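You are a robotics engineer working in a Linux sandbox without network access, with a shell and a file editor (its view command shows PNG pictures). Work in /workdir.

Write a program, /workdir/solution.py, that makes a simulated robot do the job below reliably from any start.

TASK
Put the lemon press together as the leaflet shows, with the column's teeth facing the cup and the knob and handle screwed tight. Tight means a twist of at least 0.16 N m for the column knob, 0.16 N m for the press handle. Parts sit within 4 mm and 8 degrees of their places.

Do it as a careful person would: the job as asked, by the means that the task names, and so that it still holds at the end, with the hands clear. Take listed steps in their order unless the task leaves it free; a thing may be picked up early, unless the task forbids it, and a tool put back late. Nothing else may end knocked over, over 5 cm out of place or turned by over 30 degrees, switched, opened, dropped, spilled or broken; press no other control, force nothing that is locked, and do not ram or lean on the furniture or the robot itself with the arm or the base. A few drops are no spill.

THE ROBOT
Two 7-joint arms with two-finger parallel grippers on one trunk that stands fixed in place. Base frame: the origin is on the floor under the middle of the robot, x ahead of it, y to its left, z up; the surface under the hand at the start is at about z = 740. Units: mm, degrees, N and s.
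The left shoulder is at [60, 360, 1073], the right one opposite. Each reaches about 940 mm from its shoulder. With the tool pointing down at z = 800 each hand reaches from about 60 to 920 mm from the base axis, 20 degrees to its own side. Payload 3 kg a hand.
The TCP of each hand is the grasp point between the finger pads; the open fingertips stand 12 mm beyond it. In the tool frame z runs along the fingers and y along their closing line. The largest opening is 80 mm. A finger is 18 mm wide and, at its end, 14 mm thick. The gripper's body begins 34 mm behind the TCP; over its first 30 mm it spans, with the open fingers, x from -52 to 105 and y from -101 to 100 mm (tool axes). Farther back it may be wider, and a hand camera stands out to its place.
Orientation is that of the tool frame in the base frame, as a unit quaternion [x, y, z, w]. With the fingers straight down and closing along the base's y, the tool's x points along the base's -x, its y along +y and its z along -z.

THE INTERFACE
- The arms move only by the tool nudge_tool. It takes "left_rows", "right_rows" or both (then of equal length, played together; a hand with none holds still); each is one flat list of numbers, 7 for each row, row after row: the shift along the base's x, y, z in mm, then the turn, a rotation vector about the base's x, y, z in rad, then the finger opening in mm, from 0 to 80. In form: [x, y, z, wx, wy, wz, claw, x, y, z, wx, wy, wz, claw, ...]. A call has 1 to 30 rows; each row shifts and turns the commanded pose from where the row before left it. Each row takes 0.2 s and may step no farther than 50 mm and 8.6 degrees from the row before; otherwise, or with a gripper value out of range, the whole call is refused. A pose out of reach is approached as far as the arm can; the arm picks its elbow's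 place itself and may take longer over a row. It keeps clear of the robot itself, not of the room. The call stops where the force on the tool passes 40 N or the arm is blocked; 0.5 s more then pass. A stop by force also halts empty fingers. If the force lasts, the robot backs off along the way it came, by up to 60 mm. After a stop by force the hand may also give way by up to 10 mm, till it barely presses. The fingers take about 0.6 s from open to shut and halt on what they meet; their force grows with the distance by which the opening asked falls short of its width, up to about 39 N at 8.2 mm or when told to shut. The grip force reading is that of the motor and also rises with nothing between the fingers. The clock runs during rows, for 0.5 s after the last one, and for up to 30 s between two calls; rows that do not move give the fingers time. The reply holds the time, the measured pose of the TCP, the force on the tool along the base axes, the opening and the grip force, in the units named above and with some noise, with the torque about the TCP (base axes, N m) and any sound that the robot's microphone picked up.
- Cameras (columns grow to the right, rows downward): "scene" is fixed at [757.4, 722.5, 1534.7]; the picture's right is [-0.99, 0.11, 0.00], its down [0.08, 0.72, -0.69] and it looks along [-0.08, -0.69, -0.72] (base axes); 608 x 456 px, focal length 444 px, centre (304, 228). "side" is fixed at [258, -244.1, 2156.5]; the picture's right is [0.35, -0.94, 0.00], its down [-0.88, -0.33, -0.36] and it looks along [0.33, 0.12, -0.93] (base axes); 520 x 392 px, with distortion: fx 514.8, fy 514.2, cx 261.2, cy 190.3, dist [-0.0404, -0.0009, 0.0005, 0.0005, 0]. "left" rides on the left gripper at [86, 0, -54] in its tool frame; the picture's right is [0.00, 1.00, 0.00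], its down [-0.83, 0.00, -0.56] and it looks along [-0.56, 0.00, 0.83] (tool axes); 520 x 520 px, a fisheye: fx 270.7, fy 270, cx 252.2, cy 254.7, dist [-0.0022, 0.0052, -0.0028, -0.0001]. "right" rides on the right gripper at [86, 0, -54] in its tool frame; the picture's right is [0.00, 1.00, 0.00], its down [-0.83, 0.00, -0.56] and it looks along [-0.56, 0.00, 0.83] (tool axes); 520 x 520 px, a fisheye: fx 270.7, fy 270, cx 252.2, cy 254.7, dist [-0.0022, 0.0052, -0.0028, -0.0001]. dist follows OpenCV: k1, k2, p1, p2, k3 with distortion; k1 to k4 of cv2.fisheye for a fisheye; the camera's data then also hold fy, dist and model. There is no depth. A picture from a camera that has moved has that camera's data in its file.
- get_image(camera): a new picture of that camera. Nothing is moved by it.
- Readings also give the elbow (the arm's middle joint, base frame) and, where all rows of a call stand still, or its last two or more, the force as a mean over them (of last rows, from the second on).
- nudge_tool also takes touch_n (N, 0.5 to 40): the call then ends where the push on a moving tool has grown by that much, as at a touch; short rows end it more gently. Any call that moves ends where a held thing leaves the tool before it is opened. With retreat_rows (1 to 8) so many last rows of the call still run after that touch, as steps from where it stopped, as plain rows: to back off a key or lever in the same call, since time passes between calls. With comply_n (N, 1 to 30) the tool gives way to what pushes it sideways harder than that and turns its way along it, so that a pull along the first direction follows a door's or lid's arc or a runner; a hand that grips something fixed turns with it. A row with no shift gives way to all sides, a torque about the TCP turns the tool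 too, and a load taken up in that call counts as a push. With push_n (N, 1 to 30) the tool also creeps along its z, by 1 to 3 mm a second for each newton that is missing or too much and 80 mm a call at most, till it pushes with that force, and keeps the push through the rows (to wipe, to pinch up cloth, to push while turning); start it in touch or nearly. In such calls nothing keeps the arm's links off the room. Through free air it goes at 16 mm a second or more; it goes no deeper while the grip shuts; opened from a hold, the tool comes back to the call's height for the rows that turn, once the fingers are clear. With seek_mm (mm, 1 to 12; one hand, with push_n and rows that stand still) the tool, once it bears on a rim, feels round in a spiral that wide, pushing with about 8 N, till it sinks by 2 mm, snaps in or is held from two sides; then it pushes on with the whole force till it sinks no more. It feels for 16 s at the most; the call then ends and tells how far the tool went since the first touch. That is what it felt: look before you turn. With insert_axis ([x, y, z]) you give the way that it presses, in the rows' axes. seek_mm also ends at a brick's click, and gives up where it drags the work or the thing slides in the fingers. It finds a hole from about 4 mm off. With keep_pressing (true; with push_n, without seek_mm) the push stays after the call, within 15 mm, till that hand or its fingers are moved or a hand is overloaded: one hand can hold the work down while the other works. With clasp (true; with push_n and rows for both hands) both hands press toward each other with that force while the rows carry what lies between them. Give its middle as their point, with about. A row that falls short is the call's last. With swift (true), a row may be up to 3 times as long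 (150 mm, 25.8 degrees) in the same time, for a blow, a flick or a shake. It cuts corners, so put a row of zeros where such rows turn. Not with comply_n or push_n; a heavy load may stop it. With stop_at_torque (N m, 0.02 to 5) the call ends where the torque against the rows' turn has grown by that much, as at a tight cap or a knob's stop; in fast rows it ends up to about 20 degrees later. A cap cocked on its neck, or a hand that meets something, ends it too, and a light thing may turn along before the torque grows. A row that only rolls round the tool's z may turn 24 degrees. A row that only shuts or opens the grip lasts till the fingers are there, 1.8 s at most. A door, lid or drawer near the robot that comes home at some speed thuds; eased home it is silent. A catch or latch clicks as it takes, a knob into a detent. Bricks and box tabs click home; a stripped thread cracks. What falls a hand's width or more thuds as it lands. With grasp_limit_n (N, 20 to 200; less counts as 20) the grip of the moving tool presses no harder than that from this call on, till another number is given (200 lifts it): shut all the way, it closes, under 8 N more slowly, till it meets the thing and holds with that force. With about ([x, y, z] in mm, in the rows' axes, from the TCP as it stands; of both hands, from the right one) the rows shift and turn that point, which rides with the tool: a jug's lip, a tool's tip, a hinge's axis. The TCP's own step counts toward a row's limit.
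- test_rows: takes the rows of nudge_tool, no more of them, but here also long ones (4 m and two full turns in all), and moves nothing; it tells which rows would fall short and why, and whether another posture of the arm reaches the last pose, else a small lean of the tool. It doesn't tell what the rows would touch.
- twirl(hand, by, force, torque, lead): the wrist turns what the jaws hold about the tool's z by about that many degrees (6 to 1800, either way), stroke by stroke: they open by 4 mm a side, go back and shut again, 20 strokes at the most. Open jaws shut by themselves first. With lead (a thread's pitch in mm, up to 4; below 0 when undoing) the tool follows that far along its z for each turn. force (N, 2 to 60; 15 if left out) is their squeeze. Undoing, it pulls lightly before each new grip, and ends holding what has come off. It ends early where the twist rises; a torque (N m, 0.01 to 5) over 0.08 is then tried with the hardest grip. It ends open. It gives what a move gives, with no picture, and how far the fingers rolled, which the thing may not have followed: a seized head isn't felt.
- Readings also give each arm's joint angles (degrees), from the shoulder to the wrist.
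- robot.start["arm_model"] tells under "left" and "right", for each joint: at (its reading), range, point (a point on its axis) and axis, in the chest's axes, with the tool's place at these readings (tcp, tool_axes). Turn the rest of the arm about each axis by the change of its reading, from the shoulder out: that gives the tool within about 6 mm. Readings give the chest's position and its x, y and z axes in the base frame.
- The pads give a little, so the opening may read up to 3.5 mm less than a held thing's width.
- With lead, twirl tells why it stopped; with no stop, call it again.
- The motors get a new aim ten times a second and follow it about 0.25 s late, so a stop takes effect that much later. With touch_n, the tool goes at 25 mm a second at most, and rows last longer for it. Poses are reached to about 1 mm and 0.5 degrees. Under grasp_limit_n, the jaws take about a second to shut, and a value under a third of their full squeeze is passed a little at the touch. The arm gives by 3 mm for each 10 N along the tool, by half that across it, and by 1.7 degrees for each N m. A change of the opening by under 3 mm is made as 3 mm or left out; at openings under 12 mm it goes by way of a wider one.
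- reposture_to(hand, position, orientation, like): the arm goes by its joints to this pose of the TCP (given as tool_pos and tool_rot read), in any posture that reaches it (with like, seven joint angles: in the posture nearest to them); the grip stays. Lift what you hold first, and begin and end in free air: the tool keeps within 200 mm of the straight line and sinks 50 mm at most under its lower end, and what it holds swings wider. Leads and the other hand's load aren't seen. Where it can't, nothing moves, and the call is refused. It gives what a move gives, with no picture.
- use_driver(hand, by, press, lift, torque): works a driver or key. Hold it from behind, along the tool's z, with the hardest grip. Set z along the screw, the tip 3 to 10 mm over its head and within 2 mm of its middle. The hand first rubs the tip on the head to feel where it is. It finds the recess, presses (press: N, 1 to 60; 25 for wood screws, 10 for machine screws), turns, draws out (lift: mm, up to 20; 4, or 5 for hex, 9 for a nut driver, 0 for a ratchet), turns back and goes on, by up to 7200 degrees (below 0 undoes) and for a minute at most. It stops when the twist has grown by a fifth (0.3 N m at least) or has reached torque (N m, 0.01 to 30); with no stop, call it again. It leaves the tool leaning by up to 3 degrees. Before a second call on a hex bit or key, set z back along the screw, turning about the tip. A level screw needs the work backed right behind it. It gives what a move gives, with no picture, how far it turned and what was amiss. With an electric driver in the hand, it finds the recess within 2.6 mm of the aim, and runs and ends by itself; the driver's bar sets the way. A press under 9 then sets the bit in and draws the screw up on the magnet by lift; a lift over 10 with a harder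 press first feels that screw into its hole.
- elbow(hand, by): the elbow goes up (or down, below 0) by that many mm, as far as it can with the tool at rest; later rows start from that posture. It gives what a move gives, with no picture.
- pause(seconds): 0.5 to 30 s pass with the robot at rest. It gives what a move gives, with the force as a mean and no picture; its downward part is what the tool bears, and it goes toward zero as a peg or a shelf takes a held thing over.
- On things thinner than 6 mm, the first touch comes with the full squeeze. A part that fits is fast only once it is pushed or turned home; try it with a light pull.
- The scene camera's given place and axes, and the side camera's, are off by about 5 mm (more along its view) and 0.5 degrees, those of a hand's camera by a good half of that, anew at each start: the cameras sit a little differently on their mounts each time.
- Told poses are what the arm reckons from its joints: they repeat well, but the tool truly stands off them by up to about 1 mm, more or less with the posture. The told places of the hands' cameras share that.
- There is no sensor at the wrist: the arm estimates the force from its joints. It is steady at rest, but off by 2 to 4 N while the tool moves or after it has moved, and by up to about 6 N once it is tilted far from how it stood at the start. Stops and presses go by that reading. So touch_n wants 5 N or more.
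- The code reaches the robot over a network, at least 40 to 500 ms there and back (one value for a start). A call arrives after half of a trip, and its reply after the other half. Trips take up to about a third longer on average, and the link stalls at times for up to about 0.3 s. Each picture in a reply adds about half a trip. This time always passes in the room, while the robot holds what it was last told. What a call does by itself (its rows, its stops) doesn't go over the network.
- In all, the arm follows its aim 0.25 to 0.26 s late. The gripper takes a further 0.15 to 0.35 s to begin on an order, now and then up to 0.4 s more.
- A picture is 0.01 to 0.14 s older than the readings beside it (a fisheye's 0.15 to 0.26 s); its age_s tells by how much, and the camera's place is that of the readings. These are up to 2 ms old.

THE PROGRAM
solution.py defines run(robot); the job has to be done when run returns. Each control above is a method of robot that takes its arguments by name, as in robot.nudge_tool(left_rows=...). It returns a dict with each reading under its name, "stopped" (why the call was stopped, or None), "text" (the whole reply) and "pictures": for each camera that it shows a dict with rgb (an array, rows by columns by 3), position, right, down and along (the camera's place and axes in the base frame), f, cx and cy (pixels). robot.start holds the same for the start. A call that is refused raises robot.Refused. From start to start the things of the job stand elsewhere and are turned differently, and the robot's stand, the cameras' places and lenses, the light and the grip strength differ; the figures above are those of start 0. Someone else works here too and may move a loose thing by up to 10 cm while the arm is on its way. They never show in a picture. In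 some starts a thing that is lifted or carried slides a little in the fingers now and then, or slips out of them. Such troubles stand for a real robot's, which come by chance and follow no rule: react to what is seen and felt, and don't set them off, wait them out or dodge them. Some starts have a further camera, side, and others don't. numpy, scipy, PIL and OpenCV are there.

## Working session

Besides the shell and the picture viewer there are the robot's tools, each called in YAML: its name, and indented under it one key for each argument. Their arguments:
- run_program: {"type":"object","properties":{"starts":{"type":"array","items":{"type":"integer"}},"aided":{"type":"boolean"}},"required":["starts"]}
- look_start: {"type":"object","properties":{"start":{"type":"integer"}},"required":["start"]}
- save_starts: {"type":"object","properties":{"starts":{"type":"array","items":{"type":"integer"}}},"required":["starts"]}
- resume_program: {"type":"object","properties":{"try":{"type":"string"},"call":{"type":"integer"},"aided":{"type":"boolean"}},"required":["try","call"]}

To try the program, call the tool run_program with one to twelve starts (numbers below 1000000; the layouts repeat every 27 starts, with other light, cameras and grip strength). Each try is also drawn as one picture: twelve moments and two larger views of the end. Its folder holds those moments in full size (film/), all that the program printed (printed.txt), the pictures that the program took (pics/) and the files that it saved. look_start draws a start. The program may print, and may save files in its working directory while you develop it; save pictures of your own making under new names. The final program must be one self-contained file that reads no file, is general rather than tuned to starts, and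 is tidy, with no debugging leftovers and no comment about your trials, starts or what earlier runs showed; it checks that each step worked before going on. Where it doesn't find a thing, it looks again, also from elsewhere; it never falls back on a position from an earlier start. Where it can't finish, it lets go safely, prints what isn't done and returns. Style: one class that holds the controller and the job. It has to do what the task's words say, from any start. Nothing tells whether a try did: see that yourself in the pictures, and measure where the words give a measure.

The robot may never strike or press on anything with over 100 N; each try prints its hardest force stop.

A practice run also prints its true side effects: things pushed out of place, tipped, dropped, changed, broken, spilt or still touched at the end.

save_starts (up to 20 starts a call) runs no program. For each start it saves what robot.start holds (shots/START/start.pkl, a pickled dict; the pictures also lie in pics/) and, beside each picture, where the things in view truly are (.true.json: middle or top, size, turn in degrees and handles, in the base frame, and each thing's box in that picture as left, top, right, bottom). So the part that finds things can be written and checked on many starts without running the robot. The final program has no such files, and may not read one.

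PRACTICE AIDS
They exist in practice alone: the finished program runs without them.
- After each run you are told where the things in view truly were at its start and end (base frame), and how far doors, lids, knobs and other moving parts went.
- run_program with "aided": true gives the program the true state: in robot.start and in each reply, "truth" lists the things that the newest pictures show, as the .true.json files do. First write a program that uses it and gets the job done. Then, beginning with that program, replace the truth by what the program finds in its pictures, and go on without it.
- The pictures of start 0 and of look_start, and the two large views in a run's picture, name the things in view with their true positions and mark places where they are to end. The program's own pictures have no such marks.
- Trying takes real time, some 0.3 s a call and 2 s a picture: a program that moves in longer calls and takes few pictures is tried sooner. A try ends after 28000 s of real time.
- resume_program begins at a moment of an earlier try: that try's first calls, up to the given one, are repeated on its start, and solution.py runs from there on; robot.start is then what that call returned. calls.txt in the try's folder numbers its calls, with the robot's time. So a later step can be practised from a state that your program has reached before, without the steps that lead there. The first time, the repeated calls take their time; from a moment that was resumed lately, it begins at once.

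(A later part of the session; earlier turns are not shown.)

run_program:
  starts: [27,28,30,31]
  aided: true

```text
start 27: the program ran to its end; ended at 548 s after 337 calls; force stops 3, the hardest at 40 N; side effects: none; picture: runs/019_start27/film.png
truly, at the start (base frame, mm): press foot middle [658.0, -35.0, 776.0], turned 79.0 degrees; juice cup middle [717.0, 247.0, 766.0], turned 120.0 degrees; toothed column middle [921.0, 132.0, 847.0], turned -25.0 degrees; ring arm middle [665.0, 130.0, 753.0], turned 74.0 degrees; juice funnel middle [686.0, -394.0, 764.0], turned -154.0 degrees; strainer cone middle [815.0, -142.0, 758.0], turned 98.0 degrees; return spring middle [756.0, 394.0, 758.0], turned 61.0 degrees; press head middle [686.0, -234.0, 763.0], turned 161.0 degrees; column knob middle [788.0, 52.0, 750.0], turned 87.0 degrees; press handle middle [889.0, 64.0, 833.0], turned -115.0 degrees; drying block middle [906.0, 100.0, 764.0], turned -115.0 degrees; press leaflet middle [976.0, -304.0, 873.0], turned -88.0 degrees
truly, at the end (base frame, mm): press foot middle [662.0, -89.0, 776.0], turned -59.0 degrees; juice cup middle [641.0, -102.0, 778.0], turned 90.0 degrees; toothed column middle [701.0, -66.0, 853.0], turned -59.0 degrees; ring arm middle [658.0, -91.0, 848.0], turned -59.0 degrees; juice funnel middle [646.0, -111.0, 836.0], turned -57.0 degrees; strainer cone middle [639.0, -103.0, 867.0], turned 101.0 degrees; return spring middle [756.0, 394.0, 758.0], turned 61.0 degrees; press head middle [686.0, -234.0, 763.0], turned 161.0 degrees; column knob middle [788.0, 52.0, 750.0], turned 87.0 degrees; press handle middle [889.0, 64.0, 833.0], turned -115.0 degrees
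solution.py:844: RuntimeWarning: invalid value encountered in arccos
  lean = np.degrees(np.arccos(-spec.holds[:, 2, 2]))
Stopped: the strainer is out of reach. Not fitted: strainer, spring, head, knob, handle.
calls 337 wall 318s sur:=None | STOP@39:stopped in row 10 (right hand): the forc | STOP@41:stopped in row 1 (right hand): the force | STOP@42:stopped in row 19 (right hand): the forc | STOP@46:stopped in row 2 (right hand): the force | STOP@129:stopped in row 5 (left hand): the force  | STOP@164:stopped in row 12 (left hand): the force | STOP@172:stopped in row 19 (left hand): the force | STOP@209:stopped in row 5 (left hand): the force  | STOP@278:stopped in row 7 (right hand): the force | STOP@311:stopped in row 7 (right hand): the force | put:strainer righ=False | sur:=None | STOP@337:stopped in row 10 (right hand): the arm

start 28: the program ran to its end; ended at 566 s after 413 calls; force stops 0; side effects: none; picture: runs/019_start28/film.png
truly, at the start (base frame, mm): press foot middle [770.0, 86.0, 776.0], turned -86.0 degrees; juice cup middle [716.0, 432.0, 766.0], turned 133.0 degrees; toothed column middle [840.0, 392.0, 847.0], turned -3.0 degrees; ring arm middle [659.0, 297.0, 753.0], turned -132.0 degrees; juice funnel middle [666.0, -376.0, 764.0], turned 150.0 degrees; strainer cone middle [720.0, -202.0, 758.0], turned -55.0 degrees; return spring middle [788.0, 228.0, 758.0], turned 22.0 degrees; press head middle [675.0, -59.0, 763.0], turned 72.0 degrees; column knob middle [568.0, -217.0, 750.0], turned -101.0 degrees; press handle middle [836.0, 317.0, 833.0], turned -93.0 degrees; tap arm middle [630.0, 980.0, 750.0], turned -82.0 degrees; fountain lid middle [715.0, 880.0, 758.0], turned -90.0 degrees; press leaflet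 middle [974.0, -215.0, 873.0], turned -93.0 degrees
truly, at the end (base frame, mm): press foot middle [661.0, 109.0, 776.0], turned -120.0 degrees; juice cup middle [639.0, 122.0, 778.0], turned 103.0 degrees; toothed column middle [700.0, 87.0, 853.0], turned -120.0 degrees; ring arm middle [657.0, 112.0, 848.0], turned -120.0 degrees; juice funnel middle [634.0, 113.0, 836.0], turned -120.0 degrees; strainer cone middle [638.0, 124.0, 867.0], turned -24.0 degrees; return spring middle [788.0, 228.0, 758.0], turned 22.0 degrees; press head middle [675.0, -59.0, 763.0], turned 72.0 degrees; column knob middle [568.0, -217.0, 750.0], turned -101.0 degrees; press handle middle [836.0, 317.0, 833.0], turned -93.0 degrees
solution.py:844: RuntimeWarning: invalid value encountered in arccos
  lean = np.degrees(np.arccos(-spec.holds[:, 2, 2]))
Stopped: not found: strainer. Not fitted: strainer, spring, head, knob, handle.
calls 413 wall 365s sur:=None | STOP@91:stopped in row 5 (left hand): the force  | STOP@123:stopped in row 19 (left hand): the force | put:arm left cost=False | sur:=None | STOP@179:stopped in row 5 (left hand): the force  | STOP@214:stopped in row 13 (right hand): the forc | STOP@248:stopped in row 13 (right hand): the forc | STOP@280:stopped in row 13 (right hand): the forc | STOP@317:stopped in row 13 (right hand): the forc | STOP@350:stopped in row 7 (right hand): the force | put:strainer righ=False | STOP@394:stopped in row 10 (right hand): the arm  | STOP@413:stopped in row 9 (right hand): the arm w

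start 30: the program ran to its end; ended at 963 s after 666 calls; force stops 0; side effects: pressed on window with the arm or base; picture: runs/019_start30/film.png
truly, at the start (base frame, mm): press foot middle [709.0, 59.0, 776.0], turned -106.0 degrees; juice cup middle [658.0, 459.0, 766.0], turned 132.0 degrees; toothed column middle [802.0, 340.0, 847.0], turned 22.0 degrees; ring arm middle [623.0, 293.0, 753.0], turned 25.0 degrees; juice funnel middle [719.0, -317.0, 764.0], turned -50.0 degrees; strainer cone middle [779.0, -137.0, 758.0], turned -138.0 degrees; return spring middle [826.0, 180.0, 758.0], turned -72.0 degrees; press head middle [656.0, -149.0, 763.0], turned 168.0 degrees; column knob middle [613.0, -265.0, 750.0], turned 5.0 degrees; press handle middle [830.0, 271.0, 833.0], turned -68.0 degrees; drying block middle [815.0, 308.0, 764.0], turned -68.0 degrees
truly, at the end (base frame, mm): press foot middle [657.0, 52.0, 776.0], turned -100.0 degrees; juice cup middle [633.0, 56.0, 778.0], turned 90.0 degrees; toothed column middle [700.0, 45.0, 853.0], turned -100.0 degrees; ring arm middle [652.0, 53.0, 848.0], turned -100.0 degrees; juice funnel middle [630.0, 45.0, 836.0], turned -99.0 degrees; strainer cone middle [632.0, 56.0, 867.0], turned -132.0 degrees; return spring middle [704.0, 199.0, 758.0], turned -104.0 degrees; press head middle [656.0, -149.0, 763.0], turned 168.0 degrees; column knob middle [613.0, -265.0, 750.0], turned 5.0 degrees; press handle middle [830.0, 271.0, 833.0], turned -68.0 degrees
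solution.py:844: RuntimeWarning: invalid value encountered in arccos
  lean = np.degrees(np.arccos(-spec.holds[:, 2, 2]))
Stopped: the spring is out of reach. Not fitted: spring, head, knob, handle.
calls 666 wall 545s sur:=None | STOP@71:stopped in row 2 (left hand): the held t | put:cup left cost=False | sur:=None | STOP@131:stopped in row 5 (left hand): the force  | STOP@166:stopped in row 19 (left hand): the force | STOP@191:stopped in row 5 (left hand): the held t | put:arm left cost=False | sur:=None | STOP@252:stopped in row 5 (left hand): the force  | STOP@290:stopped in row 13 (right hand): the forc | STOP@326:stopped in row 7 (right hand): the force | STOP@354:stopped in row 14 (right hand): the arm  | STOP@368:stopped in row 5 (left hand): the held t | put:spring left c=False | set:spring=False | STOP@381:stopped in row 2 (right hand): the arm w | STOP@393:stopped in row 4 (right hand): the arm

start 31: the program ran to its end; ended at 524 s after 323 calls; force stops 0; side effects: none; picture: runs/019_start31/film.png
truly, at the start (base frame, mm): press foot middle [690.0, 76.0, 776.0], turned -27.0 degrees; juice cup middle [701.0, 474.0, 766.0], turned 77.0 degrees; toothed column middle [772.0, 346.0, 847.0], turned -12.0 degrees; ring arm middle [626.0, 312.0, 753.0], turned 92.0 degrees; juice funnel middle [678.0, -299.0, 764.0], turned 152.0 degrees; strainer cone middle [883.0, 117.0, 758.0], turned -36.0 degrees; return spring middle [866.0, 346.0, 758.0], turned 80.0 degrees; press head middle [745.0, -109.0, 763.0], turned 109.0 degrees; column knob middle [610.0, -147.0, 750.0], turned -120.0 degrees; press handle middle [756.0, 273.0, 833.0], turned -102.0 degrees; drying block middle [765.0, 312.0, 764.0], turned -102.0 degrees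; press leaflet middle [948.0, -263.0, 873.0], turned -89.0 degrees
truly, at the end (base frame, mm): press foot middle [657.0, 31.0, 776.0], turned -100.0 degrees; juice cup middle [633.0, 35.0, 778.0], turned 38.0 degrees; toothed column middle [700.0, 24.0, 853.0], turned -100.0 degrees; ring arm middle [652.0, 32.0, 848.0], turned -100.0 degrees; juice funnel middle [631.0, 25.0, 836.0], turned -99.0 degrees; strainer cone middle [632.0, 37.0, 867.0], turned -46.0 degrees; return spring middle [866.0, 346.0, 758.0], turned 80.0 degrees; press head middle [745.0, -109.0, 763.0], turned 109.0 degrees; column knob middle [610.0, -147.0, 750.0], turned -120.0 degrees; press handle middle [756.0, 273.0, 833.0], turned -102.0 degrees; drying block middle [765.0, 312.0, 764.0], turned -102.0 degrees
solution.py:844: RuntimeWarning: invalid value encountered in arccos
  lean = np.degrees(np.arccos(-spec.holds[:, 2, 2]))
Stopped: not found: strainer. Not fitted: strainer, spring, head, knob, handle.
calls 323 wall 308s sur:=None | STOP@85:stopped in row 5 (left hand): the force  | STOP@193:stopped in row 4 (right hand): the force | STOP@223:stopped in row 13 (right hand): the forc | STOP@261:stopped in row 7 (left hand): the force  | put:strainer left=False
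```

```bash
cd /workdir && cut -c1-230 runs/019_start27/log.txt | sed -n '1,175p' | grep -v "^.\{12\} *\. nudge.*F\[.*q7=[-0-9.]* *$"
```

```text
   0    0.0 > survey 
   0    0.0   > park right
   2    3.2   < park = None 
  11   14.8     fit m0.83 s1.00 d[-0.2  0.8 -3.8] r[-0.1 -0.1  0. ]
  11   14.8   > park left
  13   19.8   < park = None 
  21   29.6     fit m0.86 s1.00 d[ 0.2  1.9 -3.3] r[ 0.2 -0.   0.1]
  21   29.6   search leaflet arr [v5 v7 v9 v11 v15 v17 v19 v21] = None (976.3,-305.1,740.1 y-88.2 t0.0) ERR(1.1,-1.1,0.1 y-0) truetilt 0 z740.0
  21   29.6   search foot arr [v5 v7 v9 v11 v15 v17 v19 v21] = None (613.2,-27.2,740.6 y79.6 t0.0) ERR(-0.6,-0.4,0.6 y1) truetilt 0 z740.0
  21   29.6   search block arr [v5 v7 v9 v11 v15 v17 v19 v21] = None (905.4,99.1,740.4 y-115.2 t0.0) ERR(-0.6,-0.9,0.4 y-0) truetilt 0 z740.0
  21   29.6   search arm arr [v5 v7 v9 v11 v15 v17 v19 v21] = None (618.3,142.5,740.1 y73.5 t0.0) ERR(0.4,-1.5,0.1 y-1) truetilt 0 z740.0
  21   29.6   search head arr [v5 v7 v9 v11 v15 v17 v19 v21] = None (680.5,-277.0,740.2 y161.3 t0.0) ERR(-0.5,0.5,0.2 y0) truetilt 0 z740.0
  21   29.6   search strainer arr [v5 v7 v9 v11 v15 v17 v19 v21] = None (814.9,-142.1,740.2 y0.0 t0.0) ERR(-0.1,-0.1,0.2 y-98) truetilt 0 z740.0
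  21   29.6   search funnel arr [v5 v7 v9 v11 v15 v17 v19 v21] = None (695.3,-388.9,740.2 y-152.8 t0.0) ERR(-0.7,0.0,0.2 y1) truetilt 0 z740.0
  21   29.6   search cup arr [v5 v7 v9 v11 v15 v17 v19 v21] = None (716.7,245.6,739.8 y0.0 t0.0) ERR(-0.2,-1.5,-0.2 y-120) truetilt 0 z740.0
  21   29.6   search spring arr [v5 v7 v9 v11 v15 v17 v19 v21] = None (756.3,392.4,740.1 y-0.0 t0.0) ERR(0.3,-1.6,1.6 y-61) truetilt 0 z740.0
  21   29.6   search knob arr [v5 v7 v9 v11 v15 v17 v19 v21] = None (788.6,51.2,740.1 y-0.0 t0.0) ERR(0.6,-0.8,0.1 y-87) truetilt 0 z740.0
  21   29.6 < survey = None  cpu21
  21   29.6 > set_up_foot 
  21   29.6   choose_site  = [(700.0,-66.0,740.0 y-60.0 t0.0) []]  cpu15
  22   29.6   feasible [<foot right cost 0.4 goal(700.0,-66.0,740.0 y-60.0 t0.0) hold(0.0,0.0,55.0 y90.0 t0.0)> <foot left cost 1.0 goal(700.0,-66.0,740.0 y-60.0 t0.0) hold(0.0,0.0,55.0 y-90.0 t0.0)> <foot right cost 1.0 goal(700.
  22   29.6   > put_down <foot right cost 0.4 goal(700.0,-66.0,740.0 y-60.0 t0.0) hold(0.0,0.0,55.0 y90.0 t0.0)>
  22   29.6     > pick <foot right cost 0.4 goal(700.0,-66.0,740.0 y-60.0 t0.0) hold(0.0,0.0,55.0 y90.0 t0.0)>
  22   29.6       > park left
  22   29.6       < park = None 
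  25   68.9           fit m0.79 s0.73 d[ 0.8 -0.8  0.2] r[-0.2 -0.1 -0.1]
  25   68.9       locate foot [v25] [4 0.30 0.30 3] 20 = True (614.1,-26.6,740.8 y79.4 t0.2) ERR(0.2,0.1,0.6 y0) truetilt 0 z740.0
  30   77.5       . nudge r (613.4,-27.2,795.1 y169.3 t0.1) g62.1 F[-0.7, 0.6, 1.2] T[-0.15, -0.03, 0.04] q7=-124.2 {'touch_n': 8}  
  37   86.6           fit m0.67 s0.65 d[-0.4 -0.1  0.3] r[ 0.2 -1.9 -0. ]
  37   86.6           fit m0.64 s0.66 d[-0.7 -0.1  0.4] r[ 0.2 -2.1  0.3]
  37   86.6       locate_held [v37] = True inhand [-1.6 -0.1 55.4] world(611.2,-26.2,761.6 y79.3 t2.5) ERR(0.9,-1.0,1.0 y-1) truetilt 2 z755.0
  37   86.6     < pick = True 
  37   86.6     > lower <foot right cost 0.4 goal(700.0,-66.0,740.0 y-60.0 t0.0) hold(0.0,0.0,55.0 y90.0 t0.0)> None
  39   92.3       . nudge r (647.3,-41.2,837.4 y117.3 t1.0) g40.0 F[-1.2, 0.6, -19.1] T[0.18, 0.26, 0.01] q7=-81.0  STOP stopped in row 10 (right hand): the force on the tool passed its limit at 40 N (the readings are from after t
  40   92.3           fit m0.67 s0.66 d[-0.3 -0.   1.9] r[-0.1 -0.5  0.2]
  40   92.3           fit m0.68 s0.66 d[-0.3 -0.   2. ] r[-0.1 -0.3  0.2]
  40   92.3       locate_held [v40] = True inhand [-2.4 -0.1 57.3] world(647.2,-39.6,780.1 y26.9 t1.8) ERR(-0.3,-0.8,1.1 y-0) truetilt 1 z775.0
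  41   94.1       . nudge r (647.8,-40.1,837.1 y117.1 t1.1) g40.0 F[0.8, 0.4, -18.6] T[0.24, 0.26, 0.02] q7=-80.8  STOP stopped in row 1 (right hand): the force on the tool passed its limit at 40 N (the readings are from after the
  42   98.8       . nudge r (696.7,-64.4,802.1 y38.7 t2.2) g40.0 F[-0.2, 0.2, -13.8] T[0.09, 0.06, -0.08] q7=-14.5 {'touch_n': 24} STOP stopped in row 19 (right hand): the force on the tool changed by as much as was asked; the com
  45  102.8           fit m0.49 s0.67 d[ 1.1 -0.   2.1] r[-0.9 -1.5 -0.9]
  45  102.8           fit m0.67 s0.66 d[-0.6 -0.   5.8] r[0.2 0.6 0.1]
  45  102.8       locate_held [v45] = True inhand [-2.4 -0.3 63.1] world(700.7,-66.6,749.5 y-59.8 t0.9) ERR(-1.0,-0.7,2.6 y-1) truetilt 1 z746.0
  46  104.7       . nudge r (701.8,-65.0,809.8 y30.6 t0.8) g40.0 F[-0.2, 0.7, -17.2] T[0.19, -0.45, 0.06] q7=-8.0  STOP stopped in row 2 (right hand): the force on the tool passed its limit at 40 N (the readings are from after the
  47  106.4       . nudge r (701.1,-65.7,805.8 y30.5 t3.0) g40.0 F[2.0, 0.9, -3.6] T[0.09, -0.28, 0.12] q7=-7.5 {'touch_n': 24}  
  47  106.4     < lower = True 
  47  106.4     > let_go right
  49  111.5     < let_go = None 
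  53  115.3         fit m0.77 s0.70 d[-0.3  0.8 -2.1] r[0.7 0.3 0.6]
  53  115.3     locate foot [v51 v53] [2.50 3 2.50 3] 20 = True (701.0,-65.8,740.5 y-59.5 t0.3) ERR(0.5,0.4,0.3 y-1) truetilt 0 z740.0
  53  115.3   < put_down = True 
  53  115.3 < set_up_foot = True  cpu16
  53  115.3 > fetch_early 
  53  115.3 < fetch_early = True 
  53  115.3 > add_part cup
  53  115.3   > make_way cup
  53  115.3     hindrances cup dict = [] 
  53  115.3   < make_way = True 
  72  115.3   feasible [<cup left cost 0.0 goal(640.8,-101.3,752.9 y-29.5 t0.3) hold(0.0,0.0,40.0 y-90.0 t0.0)> <cup left cost 0.0 goal(640.8,-101.3,752.9 y-29.5 t0.3) hold(0.0,0.0,40.0 y-105.0 t0.0)> <cup left cost 0.0 goal(640.8
  72  115.3   > set_aside cup
  73  115.3     feasible [<cup left cost 0.2 goal(705.0,275.0,740.0 y0.0 t0.0) hold(0.0,0.0,40.0 y-90.0 t0.0)> <cup left cost 0.2 goal(705.0,275.0,740.0 y0.0 t0.0) hold(0.0,0.0,40.0 y-15.0 t0.0)> <cup left cost 0.2 goal(705.0,275.
  73  115.3     > put_down <cup left cost 0.2 goal(705.0,275.0,740.0 y0.0 t0.0) hold(0.0,0.0,40.0 y-90.0 t0.0)>
  73  115.3       > pick <cup left cost 0.2 goal(705.0,275.0,740.0 y0.0 t0.0) hold(0.0,0.0,40.0 y-90.0 t0.0)>
  73  115.3         > park right
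  75  131.1         < park = None 
  78  137.3             fit m0.64 s0.78 d[-0.6  0.4  0.3] r[-0.1  0.2  0. ]
  78  137.3         locate cup [v78] [4 0.30 0.30 3] 20 = True (716.1,246.1,740.1 y0.0 t0.2) ERR(-0.8,-1.0,0.0 y-120) truetilt 0 z740.0
  83  145.6         . nudge l (716.3,245.9,780.3 y-90.0 t0.0) g76.6 F[-1.3, 3.0, 0.6] T[-0.33, -0.29, 0.11] q7=-82.5 {'touch_n': 8}  
  86  149.5             fit m0.77 s0.68 d[ 0.3 -0.  -1.1] r[-0.1  0.2 -0. ]
  86  149.5             fit m0.77 s0.69 d[ 0.4 -0.  -1.1] r[-0.1  0.3 -0.1]
  86  149.5         locate_held [v86] = True inhand [ 0.6  0.2 39.2] world(716.4,246.3,762.7 y0.0 t0.1) ERR(0.5,-0.8,0.6 y-120) truetilt 0 z762.0
  86  149.5       < pick = True 
  86  149.5       > lower <cup left cost 0.2 goal(705.0,275.0,740.0 y0.0 t0.0) hold(0.0,0.0,40.0 y-90.0 t0.0)> None
  89  152.9             fit m0.77 s0.68 d[-0.4 -0.1  0.2] r[ 0.1 -0.1 -0.1]
  89  152.9             fit m0.77 s0.68 d[-0.5 -0.2  0.3] r[ 0.1 -0.1 -0.3]
  89  152.9         locate_held [v89] = True inhand [ 0.1 -0.  39.4] world(704.6,274.2,754.6 y-0.1 t0.3) ERR(-0.3,-0.7,0.4 y-120) truetilt 0 z754.0
  94  160.4         . nudge l (705.6,274.7,780.2 y-90.2 t0.3) g54.5 F[0.6, 2.1, 4.3] T[-0.1, 0.0, 0.14] q7=-84.6 {'touch_n': 7}  
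  94  160.4       < lower = True 
  94  160.4       > let_go left
  96  164.7       < let_go = None 
 100  168.4           fit m0.66 s0.67 d[0.3 0.3 0.3] r[ 0.   0.1 -0. ]
 100  168.4       locate cup [v98 v100] [2.50 3 2.50 3] 20 = True (705.8,275.3,741.0 y-0.1 t0.1) ERR(-0.1,-0.8,1.0 y-120) truetilt 0 z740.0
 100  168.4     < put_down = True 
 100  168.4   < set_aside = True  cpu3
 100  168.4 < add_part = False  cpu3
 100  168.4 > add_part cup
 100  168.4   > make_way cup
 100  168.4     hindrances cup dict = [] 
 100  168.4   < make_way = True 
 101  168.4   feasible [<cup left cost 0.0 goal(640.8,-101.3,752.9 y-29.5 t0.3) hold(0.0,0.0,40.0 y30.0 t0.0)> <cup left cost 0.0 goal(640.8,-101.3,752.9 y-29.5 t0.3) hold(0.0,0.0,40.0 y-135.0 t0.0)> <cup left cost 0.0 goal(640.8,
 101  168.4   > put_down <cup left cost 0.0 goal(640.8,-101.3,752.9 y-29.5 t0.3) hold(0.0,0.0,40.0 y30.0 t0.0)> foot
 101  168.4     > pick <cup left cost 0.0 goal(640.8,-101.3,752.9 y-29.5 t0.3) hold(0.0,0.0,40.0 y30.0 t0.0)>
 101  168.4       > park right
 101  168.4       < park = None 
 104  176.1           fit m0.67 s0.80 d[-0.  -0.7 -0.1] r[-0.1 -0.1  0. ]
 104  176.1       locate cup [v104] [4 0.30 0.30 3] 20 = True (705.8,274.6,741.0 y-0.1 t0.1) ERR(-0.2,-1.5,0.9 y-120) truetilt 0 z740.0
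 109  184.4       . nudge l (706.0,275.4,780.8 y30.1 t0.3) g76.4 F[1.7, 2.9, 3.1] T[-0.15, 0.07, 0.07] q7=21.4 {'touch_n': 8}  
 116  193.4           fit m0.77 s0.69 d[-0.8 -0.   0. ] r[ 0.1  0.3 -0.1]
 116  193.4           fit m0.77 s0.69 d[-0.8 -0.   0.1] r[ 0.1  0.2 -0.2]
 116  193.4       locate_held [v116] = True inhand [-0.3 -0.4 40.4] world(706.0,274.7,762.2 y0.0 t0.2) ERR(0.1,-1.3,1.2 y-120) truetilt 0 z761.0
 116  193.4     < pick = True 
 116  193.4     > lower <cup left cost 0.0 goal(640.8,-101.3,752.9 y-29.5 t0.3) hold(0.0,0.0,40.0 y30.0 t0.0)> foot
 124  206.7           fit m0.80 s0.69 d[-0.3 -0.1  0.1] r[ 0.1 -0.1 -0.1]
 124  206.7           fit m0.79 s0.69 d[-0.4 -0.1  0.2] r[ 0.1 -0.1 -0.3]
 124  206.7       locate_held [v119 v121 v124] = True inhand [-0.8 -0.5 40.5] world(642.3,-101.4,771.9 y-29.3 t0.1) ERR(-0.7,-0.4,0.8 y-119) truetilt 0 z771.0
 124  206.7           fit m0.68 s0.55 d[ 0.7 -0.8  0.3] r[-0.  -0.2 -0.3]
 124  206.7       locate foot [v119 v121 v124] [1.50 0.80 0.70 1.20] = True (700.6,-66.9,740.8 y-59.8 t0.4) ERR(-0.1,-0.2,0.3 y-1) truetilt 0 z740.0
```

View /workdir/runs/019_start27/film.png

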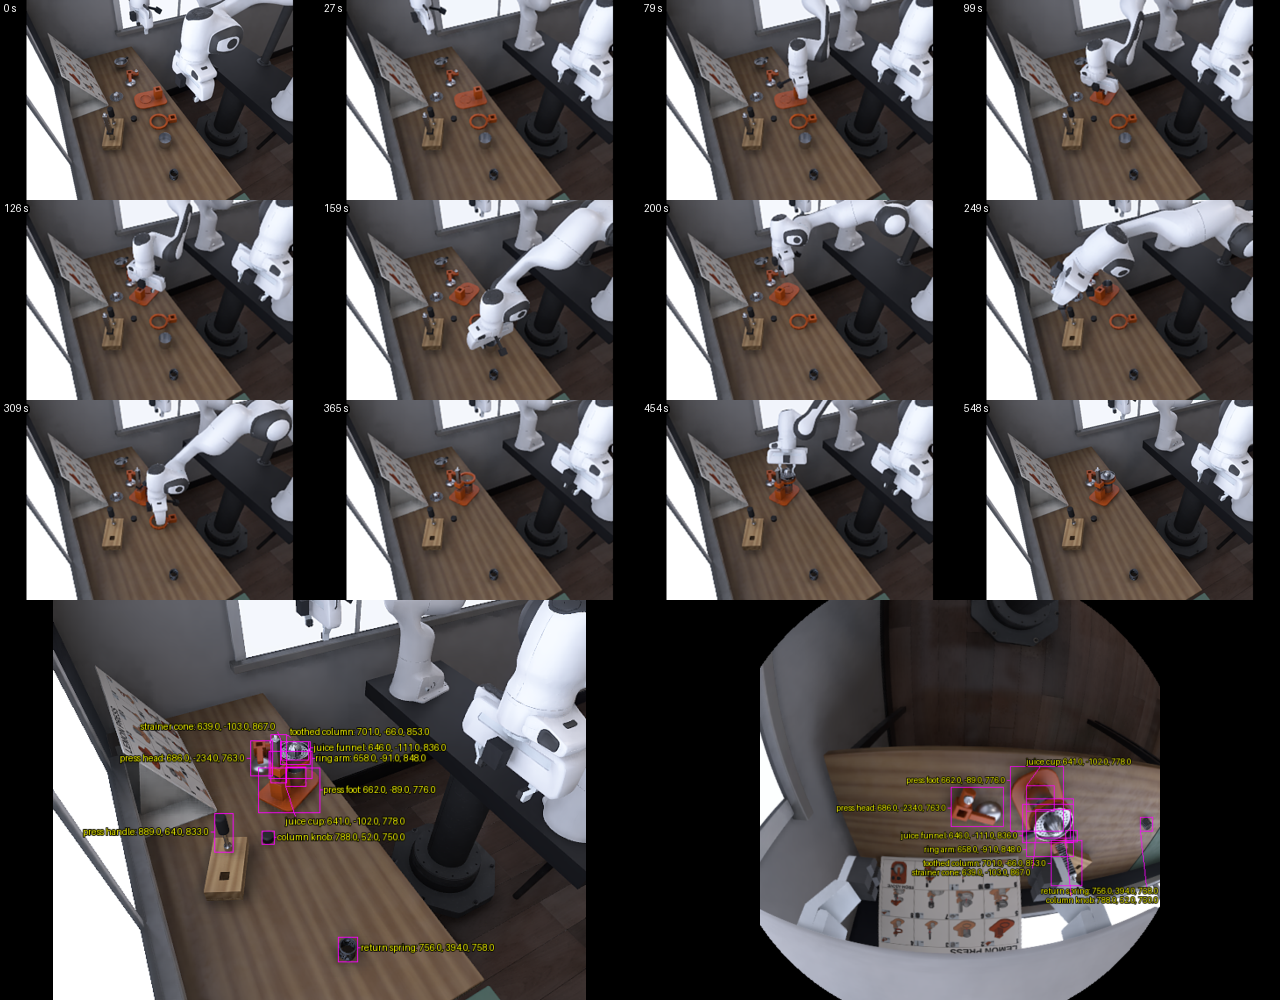

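```bash
cd /workdir && cat > lg.sh <<'EOF'
#!/bin/bash
# lg.sh run from to [all]
d=$(ls -d /workdir/runs/*$1* | tail -1)
if [ -n "$4" ]; then awk -v a=$2 -v b=$3 '$1>=a && $1<=b' $d/log.txt; else awk -v a=$2 -v b=$3 '$1>=a && $1<=b' $d/log.txt | grep -v "\. nudge.*q7=[-0-9.]* *$" | grep -v "park\|make_way\|let_go"; fi | sed 's/  */ /g; s/stopped in row/row/; s/the force on the tool changed by as much as was asked.*/TOUCH/; s/\(feasible \[<[^>]*>\).*\(= .*\)/\1 \2/' | cut -c1-${W:-200}
EOF
chmod +x lg.sh; ./lg.sh 019_start27 125 337
```

```text
 129 214.8 . nudge l (639.6,-102.4,793.4 y-0.2 t0.3) g55.2 F[-2.3, 2.5, 2.8] T[-0.09, -0.37, 0.14] q7=30.8 {'touch_n': 7} STOP row 5 (left hand): TOUCH
 129 214.8 < lower = True 
 135 222.5 fit m0.71 s0.60 d[ 0.2 0.7 -0.5] r[ 1.5 -1. -0. ]
 135 222.5 locate cup [v133 v135] [2.50 3 2.50 3] 20 = True (640.8,-102.3,752.4 y-29.7 t1.1) ERR(-0.8,-0.6,-0.1 y-120) truetilt 0 z752.0
 135 222.5 < put_down = True 
 135 222.5 in_place cup = True 
 135 222.5 < add_part = True 
 135 222.5 > add_part column
 135 222.5 hindrances column dict = [] 
 136 222.5 feasible [<column left cost 2.9 goal(700.7,-66.8,752.8 y-59.8 t0.4) hold(0.0,0.0,176.0 y0.0 t48.0)> = <column left cost 2.9 goal(700.7,-66.8,752.8 y-59.8 t0.4) hold(0.0,0.0,176.0 y0.0 t48.0
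 136 222.5 > put_down <column left cost 2.9 goal(700.7,-66.8,752.8 y-59.8 t0.4) hold(0.0,0.0,176.0 y0.0 t48.0)> foot
 136 222.5 > pick <column left cost 2.9 goal(700.7,-66.8,752.8 y-59.8 t0.4) hold(0.0,0.0,176.0 y0.0 t48.0)>
 139 228.9 fit m0.67 s0.73 d[ 0.2 -0.8 0. ] r[-0.2 0. -1.1]
 139 228.9 locate column [v139] [4 0.30 0.30 3] 20 = True (920.2,130.0,746.4 y-26.3 t0.2) ERR(-0.7,-1.7,0.4 y-1) truetilt 0 z746.0
 144 237.4 . nudge l (920.5,130.7,922.3 y-25.9 t47.8) g40.2 F[1.8, 2.8, 1.7] T[-0.29, -0.02, -0.01] q7=-31.2 {'touch_n': 8} 
 151 246.6 fit m0.64 s0.86 d[0.4 0.1 0.3] r[-0. -0.1 0.2]
 151 246.6 fit m0.64 s0.86 d[0.4 0.1 0.4] r[-0. -0.1 0.2]
 151 246.6 locate_held [v151] = True inhand [ 1.30e+02 -1.00e-01 1.19e+02] world(920.3,129.6,790.1 y-26.5 t0.1) ERR(0.2,-1.1,0.1 y-1) truetilt 0 z790.0
 151 246.6 < pick = True 
 151 246.6 > lower <column left cost 2.9 goal(700.7,-66.8,752.8 y-59.8 t0.4) hold(0.0,0.0,176.0 y0.0 t48.0)> foot
 159 259.7 fit m0.74 s0.86 d[-0. 0.1 -0.2] r[ 0.1 -0. 0.1]
 159 259.7 fit m0.74 s0.86 d[-0. 0.1 -0.2] r[ 0.2 -0. 0.1]
 159 259.7 locate_held [v154 v156 v159] = True inhand [ 1.300e+02 -1.000e-01 1.188e+02] world(700.7,-66.9,827.5 y-60.0 t0.6) ERR(-0.8,-1.0,0.4 y-1) truetilt 0 z827.0
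 159 259.7 fit m0.80 s0.06 d[-0.5 0. -0.1] r[ 0.3 -0.2 0.4]
 159 259.7 locate foot [v154 v156 v159] [1.50 0.80 0.70 1.20] = True (700.4,-66.4,740.7 y-59.4 t0.4) ERR(-0.4,-0.0,0.2 y-0) truetilt 0 z740.0
 164 269.2 . nudge l (699.7,-64.9,957.6 y-58.9 t47.8) g17.9 F[-1.1, 3.2, -2.7] T[-0.13, -0.28, 0.22] q7=-65.3 {'touch_n': 7} STOP row 12 (left hand): TOUCH
 167 272.9 fit m0.74 s0.86 d[0. 0. 0.] r[ 0. -0.6 -0. ]
 167 272.9 fit m0.74 s0.86 d[0. 0. 0.] r[-0. -0.6 -0. ]
 167 272.9 locate_held [v167] = True inhand [128.7 -0.2 120.2] world(701.3,-66.8,827.8 y-59.3 t0.9) ERR(-0.4,-0.4,0.6 y-0) truetilt 1 z827.0
 167 272.9 fit m0.81 s0.13 d[0.2 0.1 0. ] r[0.1 0. 0. ]
 167 272.9 locate foot [v167] [1.50 0.80 0.70 1.20] = True (700.6,-66.6,740.7 y-59.4 t0.4) ERR(-0.2,-0.3,0.3 y-0) truetilt 0 z740.0
 172 283.5 . nudge l (700.1,-66.1,928.6 y-59.5 t47.5) g17.9 F[1.0, 2.6, -0.5] T[-0.1, -0.09, 0.1] q7=-66.3 {'touch_n': 7} STOP row 19 (left hand): TOUCH
 172 283.5 < lower = True 
 179 292.0 fit m0.61 s0.67 d[ 1.2 0.1 -1.8] r[-0. -0.1 0.7]
 179 292.0 locate column [v177 v179] [2.50 3 2.50 3] 20 = True (702.1,-68.3,750.7 y-59.1 t0.6) ERR(0.5,-1.5,-1.4 y-0) truetilt 0 z752.0
 179 292.0 < put_down = True 
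 179 292.0 in_place column = True 
 179 292.0 < add_part = True 
 179 292.0 > add_part arm
 179 292.0 hindrances arm dict = [] 
 180 292.0 feasible [<arm left cost 1.1 goal(701.6,-67.6,833.7 y-59.1 t0.6) hold(-41.0,-70.0,14.0 y-90.0 t0.0)> = <arm left cost 1.1 goal(701.6,-67.6,833.7 y-59.1 t0.6) hold(-41.0,-70.0,14.0 y-90.0 t0
 180 292.0 > put_down <arm left cost 1.1 goal(701.6,-67.6,833.7 y-59.1 t0.6) hold(-41.0,-70.0,14.0 y-90.0 t0.0)> column
 180 292.0 > pick <arm left cost 1.1 goal(701.6,-67.6,833.7 y-59.1 t0.6) hold(-41.0,-70.0,14.0 y-90.0 t0.0)>
 183 299.0 fit m0.76 s0.83 d[0.5 0.3 0.1] r[-0.3 -0.2 -0.1]
 183 299.0 locate arm [v183] [4 0.30 0.30 3] 20 = True (618.2,143.0,740.2 y73.4 t0.3) ERR(0.2,-1.0,0.1 y-1) truetilt 0 z740.0
 188 307.6 . nudge l (673.7,83.5,752.9 y-16.2 t0.6) g32.0 F[-2.4, 1.2, 2.5] T[-0.2, -0.38, 0.06] q7=3.4 {'touch_n': 8} 
 195 316.0 fit m0.62 s0.60 d[ 0.1 -0.3 -0. ] r[-0.2 -0.4 0.2]
 195 316.0 fit m0.62 s0.60 d[ 0.2 -0.4 -0.1] r[-0.1 -0.4 0.3]
 195 316.0 locate_held [v195] = True inhand [69.7 41.5 14.8] world(617.9,143.4,761.1 y73.1 t0.9) ERR(-0.3,0.0,-0.2 y0) truetilt 0 z761.0
 195 316.0 < pick = True 
 195 316.0 > lower <arm left cost 1.1 goal(701.6,-67.6,833.7 y-59.1 t0.6) hold(-41.0,-70.0,14.0 y-90.0 t0.0)> column
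 203 330.6 fit m0.70 s0.61 d[ 0.2 -0.3 -0.1] r[-0. 0.1 0.2]
 203 330.6 fit m0.70 s0.61 d[ 0.2 -0.4 -0.1] r[-0. 0.1 0.2]
 203 330.6 locate_held [v198 v201 v203] = True inhand [69.9 41.4 14.6] world(700.6,-66.6,968.0 y-59.5 t1.0) ERR(-0.7,-0.4,0.4 y-0) truetilt 0 z967.0
 203 330.6 fit m0.68 s0.35 d[-1.6 -0.7 0.2] r[-0.1 0.3 -0.2]
 203 330.6 locate column [v198 v201 v203] [1.50 0.80 0.70 1.20] = True (700.7,-67.3,750.9 y-59.3 t0.3) ERR(-0.5,-0.8,-1.2 y-0) truetilt 0 z752.0
 208 343.6 . nudge l (619.1,-67.2,858.1 y-148.8 t0.1) g10.8 F[1.4, 0.8, -2.0] T[-0.18, 0.02, -0.11] q7=-105.4 {'touch_n': 7} 
 209 345.6 . nudge l (619.2,-68.2,849.2 y-148.4 t1.1) g11.0 F[1.0, 1.3, -2.9] T[-0.12, 0.04, 0.02] q7=-104.2 {'touch_n': 7} STOP row 5 (left hand): TOUCH
 209 345.6 < lower = True 
 217 355.7 fit m0.69 s0.60 d[-0.4 0. 1. ] r[0.8 0.5 0.2]
 217 355.7 locate arm [v214 v217] [2.50 3 2.50 3] 20 = True (700.4,-66.4,836.9 y-59.0 t1.7) ERR(-1.0,-0.9,1.6 y-0) truetilt 2 z832.0
 217 355.7 < put_down = True 
 217 355.7 in_place arm = True 
 217 355.7 < add_part = True 
 217 355.7 > add_part funnel
 217 355.7 hindrances funnel dict = [] 
 220 355.7 feasible [<funnel right cost 3.5 goal(641.0,-102.1,811.9 y-59.0 t1.7) hold(54.0,0.0,46.0 y180.0 t12.0)> = <funnel right cost 4.7 goal(641.0,-102.1,811.9 y-59.0 t1.7) hold(54.0,0.0,46.0 y180
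 220 355.7 > put_down <funnel right cost 4.7 goal(641.0,-102.1,811.9 y-59.0 t1.7) hold(54.0,0.0,46.0 y180.0 t36.0)> arm
 220 355.7 > pick <funnel right cost 4.7 goal(641.0,-102.1,811.9 y-59.0 t1.7) hold(54.0,0.0,46.0 y180.0 t36.0)>
 225 370.1 fit m0.77 s0.78 d[-0.8 0.9 -0. ] r[ 0.2 -0.1 -1.1]
 225 370.1 locate funnel [v225] [4 0.30 0.30 3] 20 = True (696.4,-389.3,740.1 y-153.9 t0.3) ERR(0.3,-0.1,0.1 y0) truetilt 0 z740.0
 230 378.6 . nudge r (648.1,-413.0,786.1 y26.0 t36.1) g36.1 F[-3.6, -0.8, -0.4] T[0.16, -0.23, 0.06] q7=-123.5 {'touch_n': 8} 
 234 383.3 fit m0.51 s0.46 d[ 0.2 -0.3 -0.6] r[0.3 2.5 0.1]
 234 383.3 fit m0.58 s0.48 d[ 2.8 -0.3 -1.1] r[-0.1 8.6 -0.9]
 234 383.3 locate_held [v234] = True inhand [-3.5 -0.3 69.4] world(686.8,-394.1,753.7 y-153.1 t8.9) ERR(-6.0,-3.1,-7.8 y1) truetilt 0 z761.0
 234 383.3 < pick = True 
 234 383.3 > lower <funnel right cost 4.7 goal(641.0,-102.1,811.9 y-59.0 t1.7) hold(54.0,0.0,46.0 y180.0 t36.0)> arm
 242 397.6 fit m0.58 s0.47 d[-0.6 0.2 0.5] r[ 0.4 -0.5 1.3]
 242 397.6 fit m0.57 s0.48 d[-0.3 -0.1 0.3] r[ 0.2 -0.4 0.3]
 242 397.6 locate_held [v237 v239 v242] = True inhand [-4.7 -0.6 69.8] world(639.9,-101.1,862.2 y-60.5 t1.3) ERR(3.0,-3.3,1.1 y-1) truetilt 9 z861.0
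 242 397.6 fit m0.78 s0.74 d[-0.2 1. 0. ] r[ 0.2 -0.1 0.5]
 242 397.6 locate arm [v237 v239 v242] [1.50 0.80 0.70 1.20] = True (701.2,-65.7,837.0 y-58.5 t1.9) ERR(0.0,-0.6,1.2 y1) truetilt 2 z832.0
 247 407.3 . nudge r (668.7,-147.7,856.7 y122.8 t44.0) g13.6 F[-0.1, -1.5, 6.5] T[-0.39, -0.26, -0.16] q7=-143.4 {'touch_n': 7} 
 247 407.3 < lower = True 
 253 415.4 fit m0.71 s0.70 d[-1.7 -0.5 2.8] r[ 0.1 -0.3 0.3]
 253 415.4 locate funnel [v251 v253] [2.50 3 2.50 3] 20 = True (641.5,-101.5,812.5 y-58.1 t2.2) ERR(0.6,-1.4,2.3 y-0) truetilt 2 z810.0
 253 415.4 < put_down = True 
 253 415.4 in_place funnel = True 
 253 415.4 < add_part = True 
 253 415.4 > add_part strainer
 253 415.4 hindrances strainer dict = [] 
 254 415.4 feasible [<strainer right cost 5.3 goal(640.3,-102.0,848.5 y1.9 t2.2) hold(0.0,0.0,24.0 y60.0 t24.0)> = <strainer right cost 5.3 goal(640.3,-102.0,848.5 y1.9 t2.2) hold(0.0,0.0,24.0 y60.0 t
 254 415.4 > put_down <strainer right cost 5.3 goal(640.3,-102.0,848.5 y1.9 t2.2) hold(0.0,0.0,24.0 y60.0 t24.0)> funnel
 254 415.4 > pick <strainer right cost 5.3 goal(640.3,-102.0,848.5 y1.9 t2.2) hold(0.0,0.0,24.0 y60.0 t24.0)>
 257 422.1 fit m0.64 s0.82 d[0. 0.9 0.5] r[ 0.2 -0. -0. ]
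 257 422.1 locate strainer [v257] [4 0.30 0.30 3] 20 = True (814.9,-141.3,740.7 y0.0 t0.2) ERR(-0.0,0.7,0.6 y-98) truetilt 0 z740.0
 262 430.6 . nudge r (815.0,-141.1,764.7 y60.0 t24.2) g57.5 F[-3.0, -0.7, 1.1] T[-0.01, -0.27, -0.03] q7=-83.4 {'touch_n': 8} 
 265 434.2 fit m0.68 s0.74 d[-0.3 -0. -1. ] r[ 0. 0.2 -0. ]
 265 434.2 fit m0.68 s0.73 d[-0.2 -0. -1. ] r[0. 0.2 0. ]
 265 434.2 locate_held [v265] = True inhand [10. 0. 20.8] world(814.2,-141.4,763.5 y-0.0 t0.2) ERR(-0.7,0.6,1.3 y-98) truetilt 0 z762.0
 265 434.2 < pick = True 
 265 434.2 > lower <strainer right cost 5.3 goal(640.3,-102.0,848.5 y1.9 t2.2) hold(0.0,0.0,24.0 y60.0 t24.0)> funnel
 273 447.4 fit m0.68 s0.73 d[ 0. -0. -0.1] r[ 0. -0. -0.2]
 273 447.4 fit m0.68 s0.73 d[ 0.1 -0. -0.1] r[-0.1 -0. -0.4]
 273 447.4 locate_held [v268 v270 v273] = True inhand [10. -0.1 20.7] world(640.1,-103.4,876.4 y2.0 t1.9) ERR(-0.4,0.5,2.3 y-98) truetilt 2 z873.0
 273 447.4 fit m0.81 s0.77 d[-1.5 -0.7 0.7] r[0.2 0.3 0.5]
 273 447.4 locate funnel [v268 v270 v273] [1.50 0.80 0.70 1.20] = True (640.2,-100.6,813.2 y-57.6 t2.4) ERR(-0.7,-0.6,3.0 y0) truetilt 2 z810.0
 278 455.9 . nudge r (638.7,-102.0,873.2 y62.7 t26.6) g36.1 F[-3.4, -0.7, 1.7] T[-0.08, -0.16, -0.02] q7=-94.8 {'touch_n': 7} STOP row 7 (right hand): TOUCH
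 278 455.9 < lower = True 
 284 463.2 fit m0.52 s0.55 d[-0.8 -0.4 2.4] r[-3.2 2.4 0. ]
 284 463.2 locate strainer [v282 v284] [2.50 3 2.50 3] 20 = True (638.4,-102.5,852.6 y2.6 t1.9) ERR(-0.5,1.1,4.4 y-98) truetilt 2 z847.0
 284 463.2 < put_down = True 
 284 463.2 in_place strainer = False 
 284 463.2 < add_part = False 
 284 463.2 > add_part strainer
 284 463.2 hindrances strainer dict = [] 
 285 463.2 feasible [<strainer right cost 6.0 goal(638.9,-101.4,849.1 y2.4 t2.4) hold(0.0,0.0,24.0 y60.0 t12.0)> = <strainer right cost 6.0 goal(638.9,-101.4,849.1 y2.4 t2.4) hold(0.0,0.0,24.0 y60.0 t
 285 463.2 > put_down <strainer right cost 6.0 goal(638.9,-101.4,849.1 y2.4 t2.4) hold(0.0,0.0,24.0 y60.0 t12.0)> funnel
 285 463.2 > pick <strainer right cost 6.0 goal(638.9,-101.4,849.1 y2.4 t2.4) hold(0.0,0.0,24.0 y60.0 t12.0)>
 288 467.4 fit m0.62 s0.58 d[ 0.1 -0.8 -0.1] r[-0.1 -0. 0. ]
 288 467.4 locate strainer [v288] [4 0.30 0.30 3] 20 = True (638.6,-103.3,852.5 y2.6 t2.0) ERR(-0.4,0.3,4.2 y-98) truetilt 2 z847.0
 293 475.9 . nudge r (638.5,-103.1,876.9 y62.7 t10.3) g58.2 F[-1.3, -0.5, 1.6] T[0.02, -0.02, 0.13] q7=-71.1 {'touch_n': 8} 
 300 484.7 fit m0.69 s0.70 d[ 0.7 -0. 1.7] r[ 0.2 -2.9 -0.1]
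 300 484.7 fit m0.70 s0.68 d[ 2.1 -0. -1. ] r[ 0.3 -6.1 -0.1]
 300 484.7 locate_held [v300] = True inhand [ 4.8 -0. 25.7] world(638.6,-102.1,872.2 y2.6 t1.4) ERR(0.2,-0.2,3.3 y-98) truetilt 2 z868.0
 300 484.7 < pick = True 
 300 484.7 > lower <strainer right cost 6.0 goal(638.9,-101.4,849.1 y2.4 t2.4) hold(0.0,0.0,24.0 y60.0 t12.0)> funnel
 308 495.3 fit m0.74 s0.70 d[-0.2 0. 0.3] r[ 0.2 -0.5 0.1]
 308 495.3 fit m0.74 s0.70 d[-0.2 0. 0.3] r[ 0.2 -0.5 0.3]
 308 495.3 locate_held [v303 v305 v308] = True inhand [ 4.5 -0.1 26. ] world(638.3,-101.6,875.8 y2.1 t2.8) ERR(-0.4,-0.0,2.1 y-99) truetilt 3 z872.0
 308 495.3 fit m0.81 s0.77 d[1. 0.1 0.1] r[ 0.1 0. -0. ]
 308 495.3 locate funnel [v303 v305 v308] [1.50 0.80 0.70 1.20] = True (640.7,-101.4,813.3 y-57.6 t2.5) ERR(-1.2,-0.5,3.1 y-1) truetilt 2 z810.0
 311 501.1 . nudge r (638.9,-102.7,877.0 y62.7 t10.8) g34.7 F[-1.8, -0.5, 1.2] T[-0.07, 0.06, 0.06] q7=-71.5 {'touch_n': 7} STOP row 7 (right hand): TOUCH
 311 501.1 < lower = True 
 317 508.3 fit m0.50 s0.46 d[-1.1 0.1 1.9] r[-1. 2.7 0. ]
 317 508.3 locate strainer [v315 v317] [2.50 3 2.50 3] 20 = False (639.6,-102.5,850.6 y2.5 t2.5) ERR(0.0,0.1,2.0 y-98) truetilt 2 z847.0
 317 508.3 < put_down = False 
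 317 508.3 < add_part = False 
 317 508.3 > survey 
 336 539.6 fit m0.62 s0.71 d[ 0.4 -0.4 0. ] r[ 0. -0. -0.]
 336 539.6 locate leaflet [v334 v332 v336 v330] [2 0.30 0.01 2] 6 = True (975.9,-305.6,740.2 y-88.2 t0.0) ERR(0.7,-1.5,0.2 y-0) truetilt 0 z740.0
 336 539.6 fit m0.64 s0.37 d[-0.5 -0.2 0. ] r[-0. -0. -0.1]
 336 539.6 locate foot [v336 v334 v327 v330] [2 0.30 0.01 2] 6 = True (700.2,-66.3,740.7 y-59.5 t0.4) ERR(-0.7,0.1,0.3 y-1) truetilt 0 z740.0
 336 539.6 fit m0.83 s0.97 d[ 0.6 -0.4 -0. ] r[ 0. -0. -0.1]
 336 539.6 locate block [v325 v327 v336 v334] [2 0.30 0.01 2] 6 = True (904.8,98.8,740.4 y-115.2 t0.0) ERR(-1.2,-1.2,0.4 y-0) truetilt 0 z740.0
 336 539.6 fit m0.79 s0.76 d[ 0.2 0. -0.1] r[ 0. -0. 0.]
 336 539.6 locate head [v334 v332 v330 v336] [2 0.30 0.01 2] 6 = True (680.3,-276.9,740.1 y161.4 t0.0) ERR(-0.7,0.5,0.1 y0) truetilt 0 z740.0
 336 539.6 fit m0.65 s0.86 d[-0.6 0. 0. ] r[-0. -0. -0.]
 336 539.6 locate spring [v325 v323 v321 v327] [2 0.30 0.01 2] 6 = True (755.7,392.5,740.1 y-0.0 t0.0) ERR(-0.3,-1.5,1.6 y-61) truetilt 0 z740.0
 336 539.6 fit m0.87 s1.00 d[-0.9 0.4 0.1] r[-0. -0. -0.]
 336 539.6 locate knob [v327 v336 v325 v334] [2 0.30 0.01 2] 6 = True (787.6,51.6,740.2 y-0.0 t0.0) ERR(-0.4,-0.4,0.2 y-87) truetilt 0 z740.0
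 336 539.6 search strainer arr [v321 v323 v325 v327 v330 v332 v334 v336] = None (1019.6,-548.6,740.0 y-0.0 t0.0) ERR(380.6,-445.5,-107.0 y-101) truetilt 2 z847.0
 336 539.6 < survey = None cpu5
 336 539.6 > add_part strainer
 336 539.6 hindrances strainer dict = None 
 337 548.1 . nudge r (473.0,-293.6,1078.7 y0.3 t0.6) g79.6 F[-1.8, -0.4, 0.4] T[-0.06, -0.2, 0.04] q7=34.3 STOP row 10 (right hand): the arm was blocked (forearm on something outside); the commanded p
```

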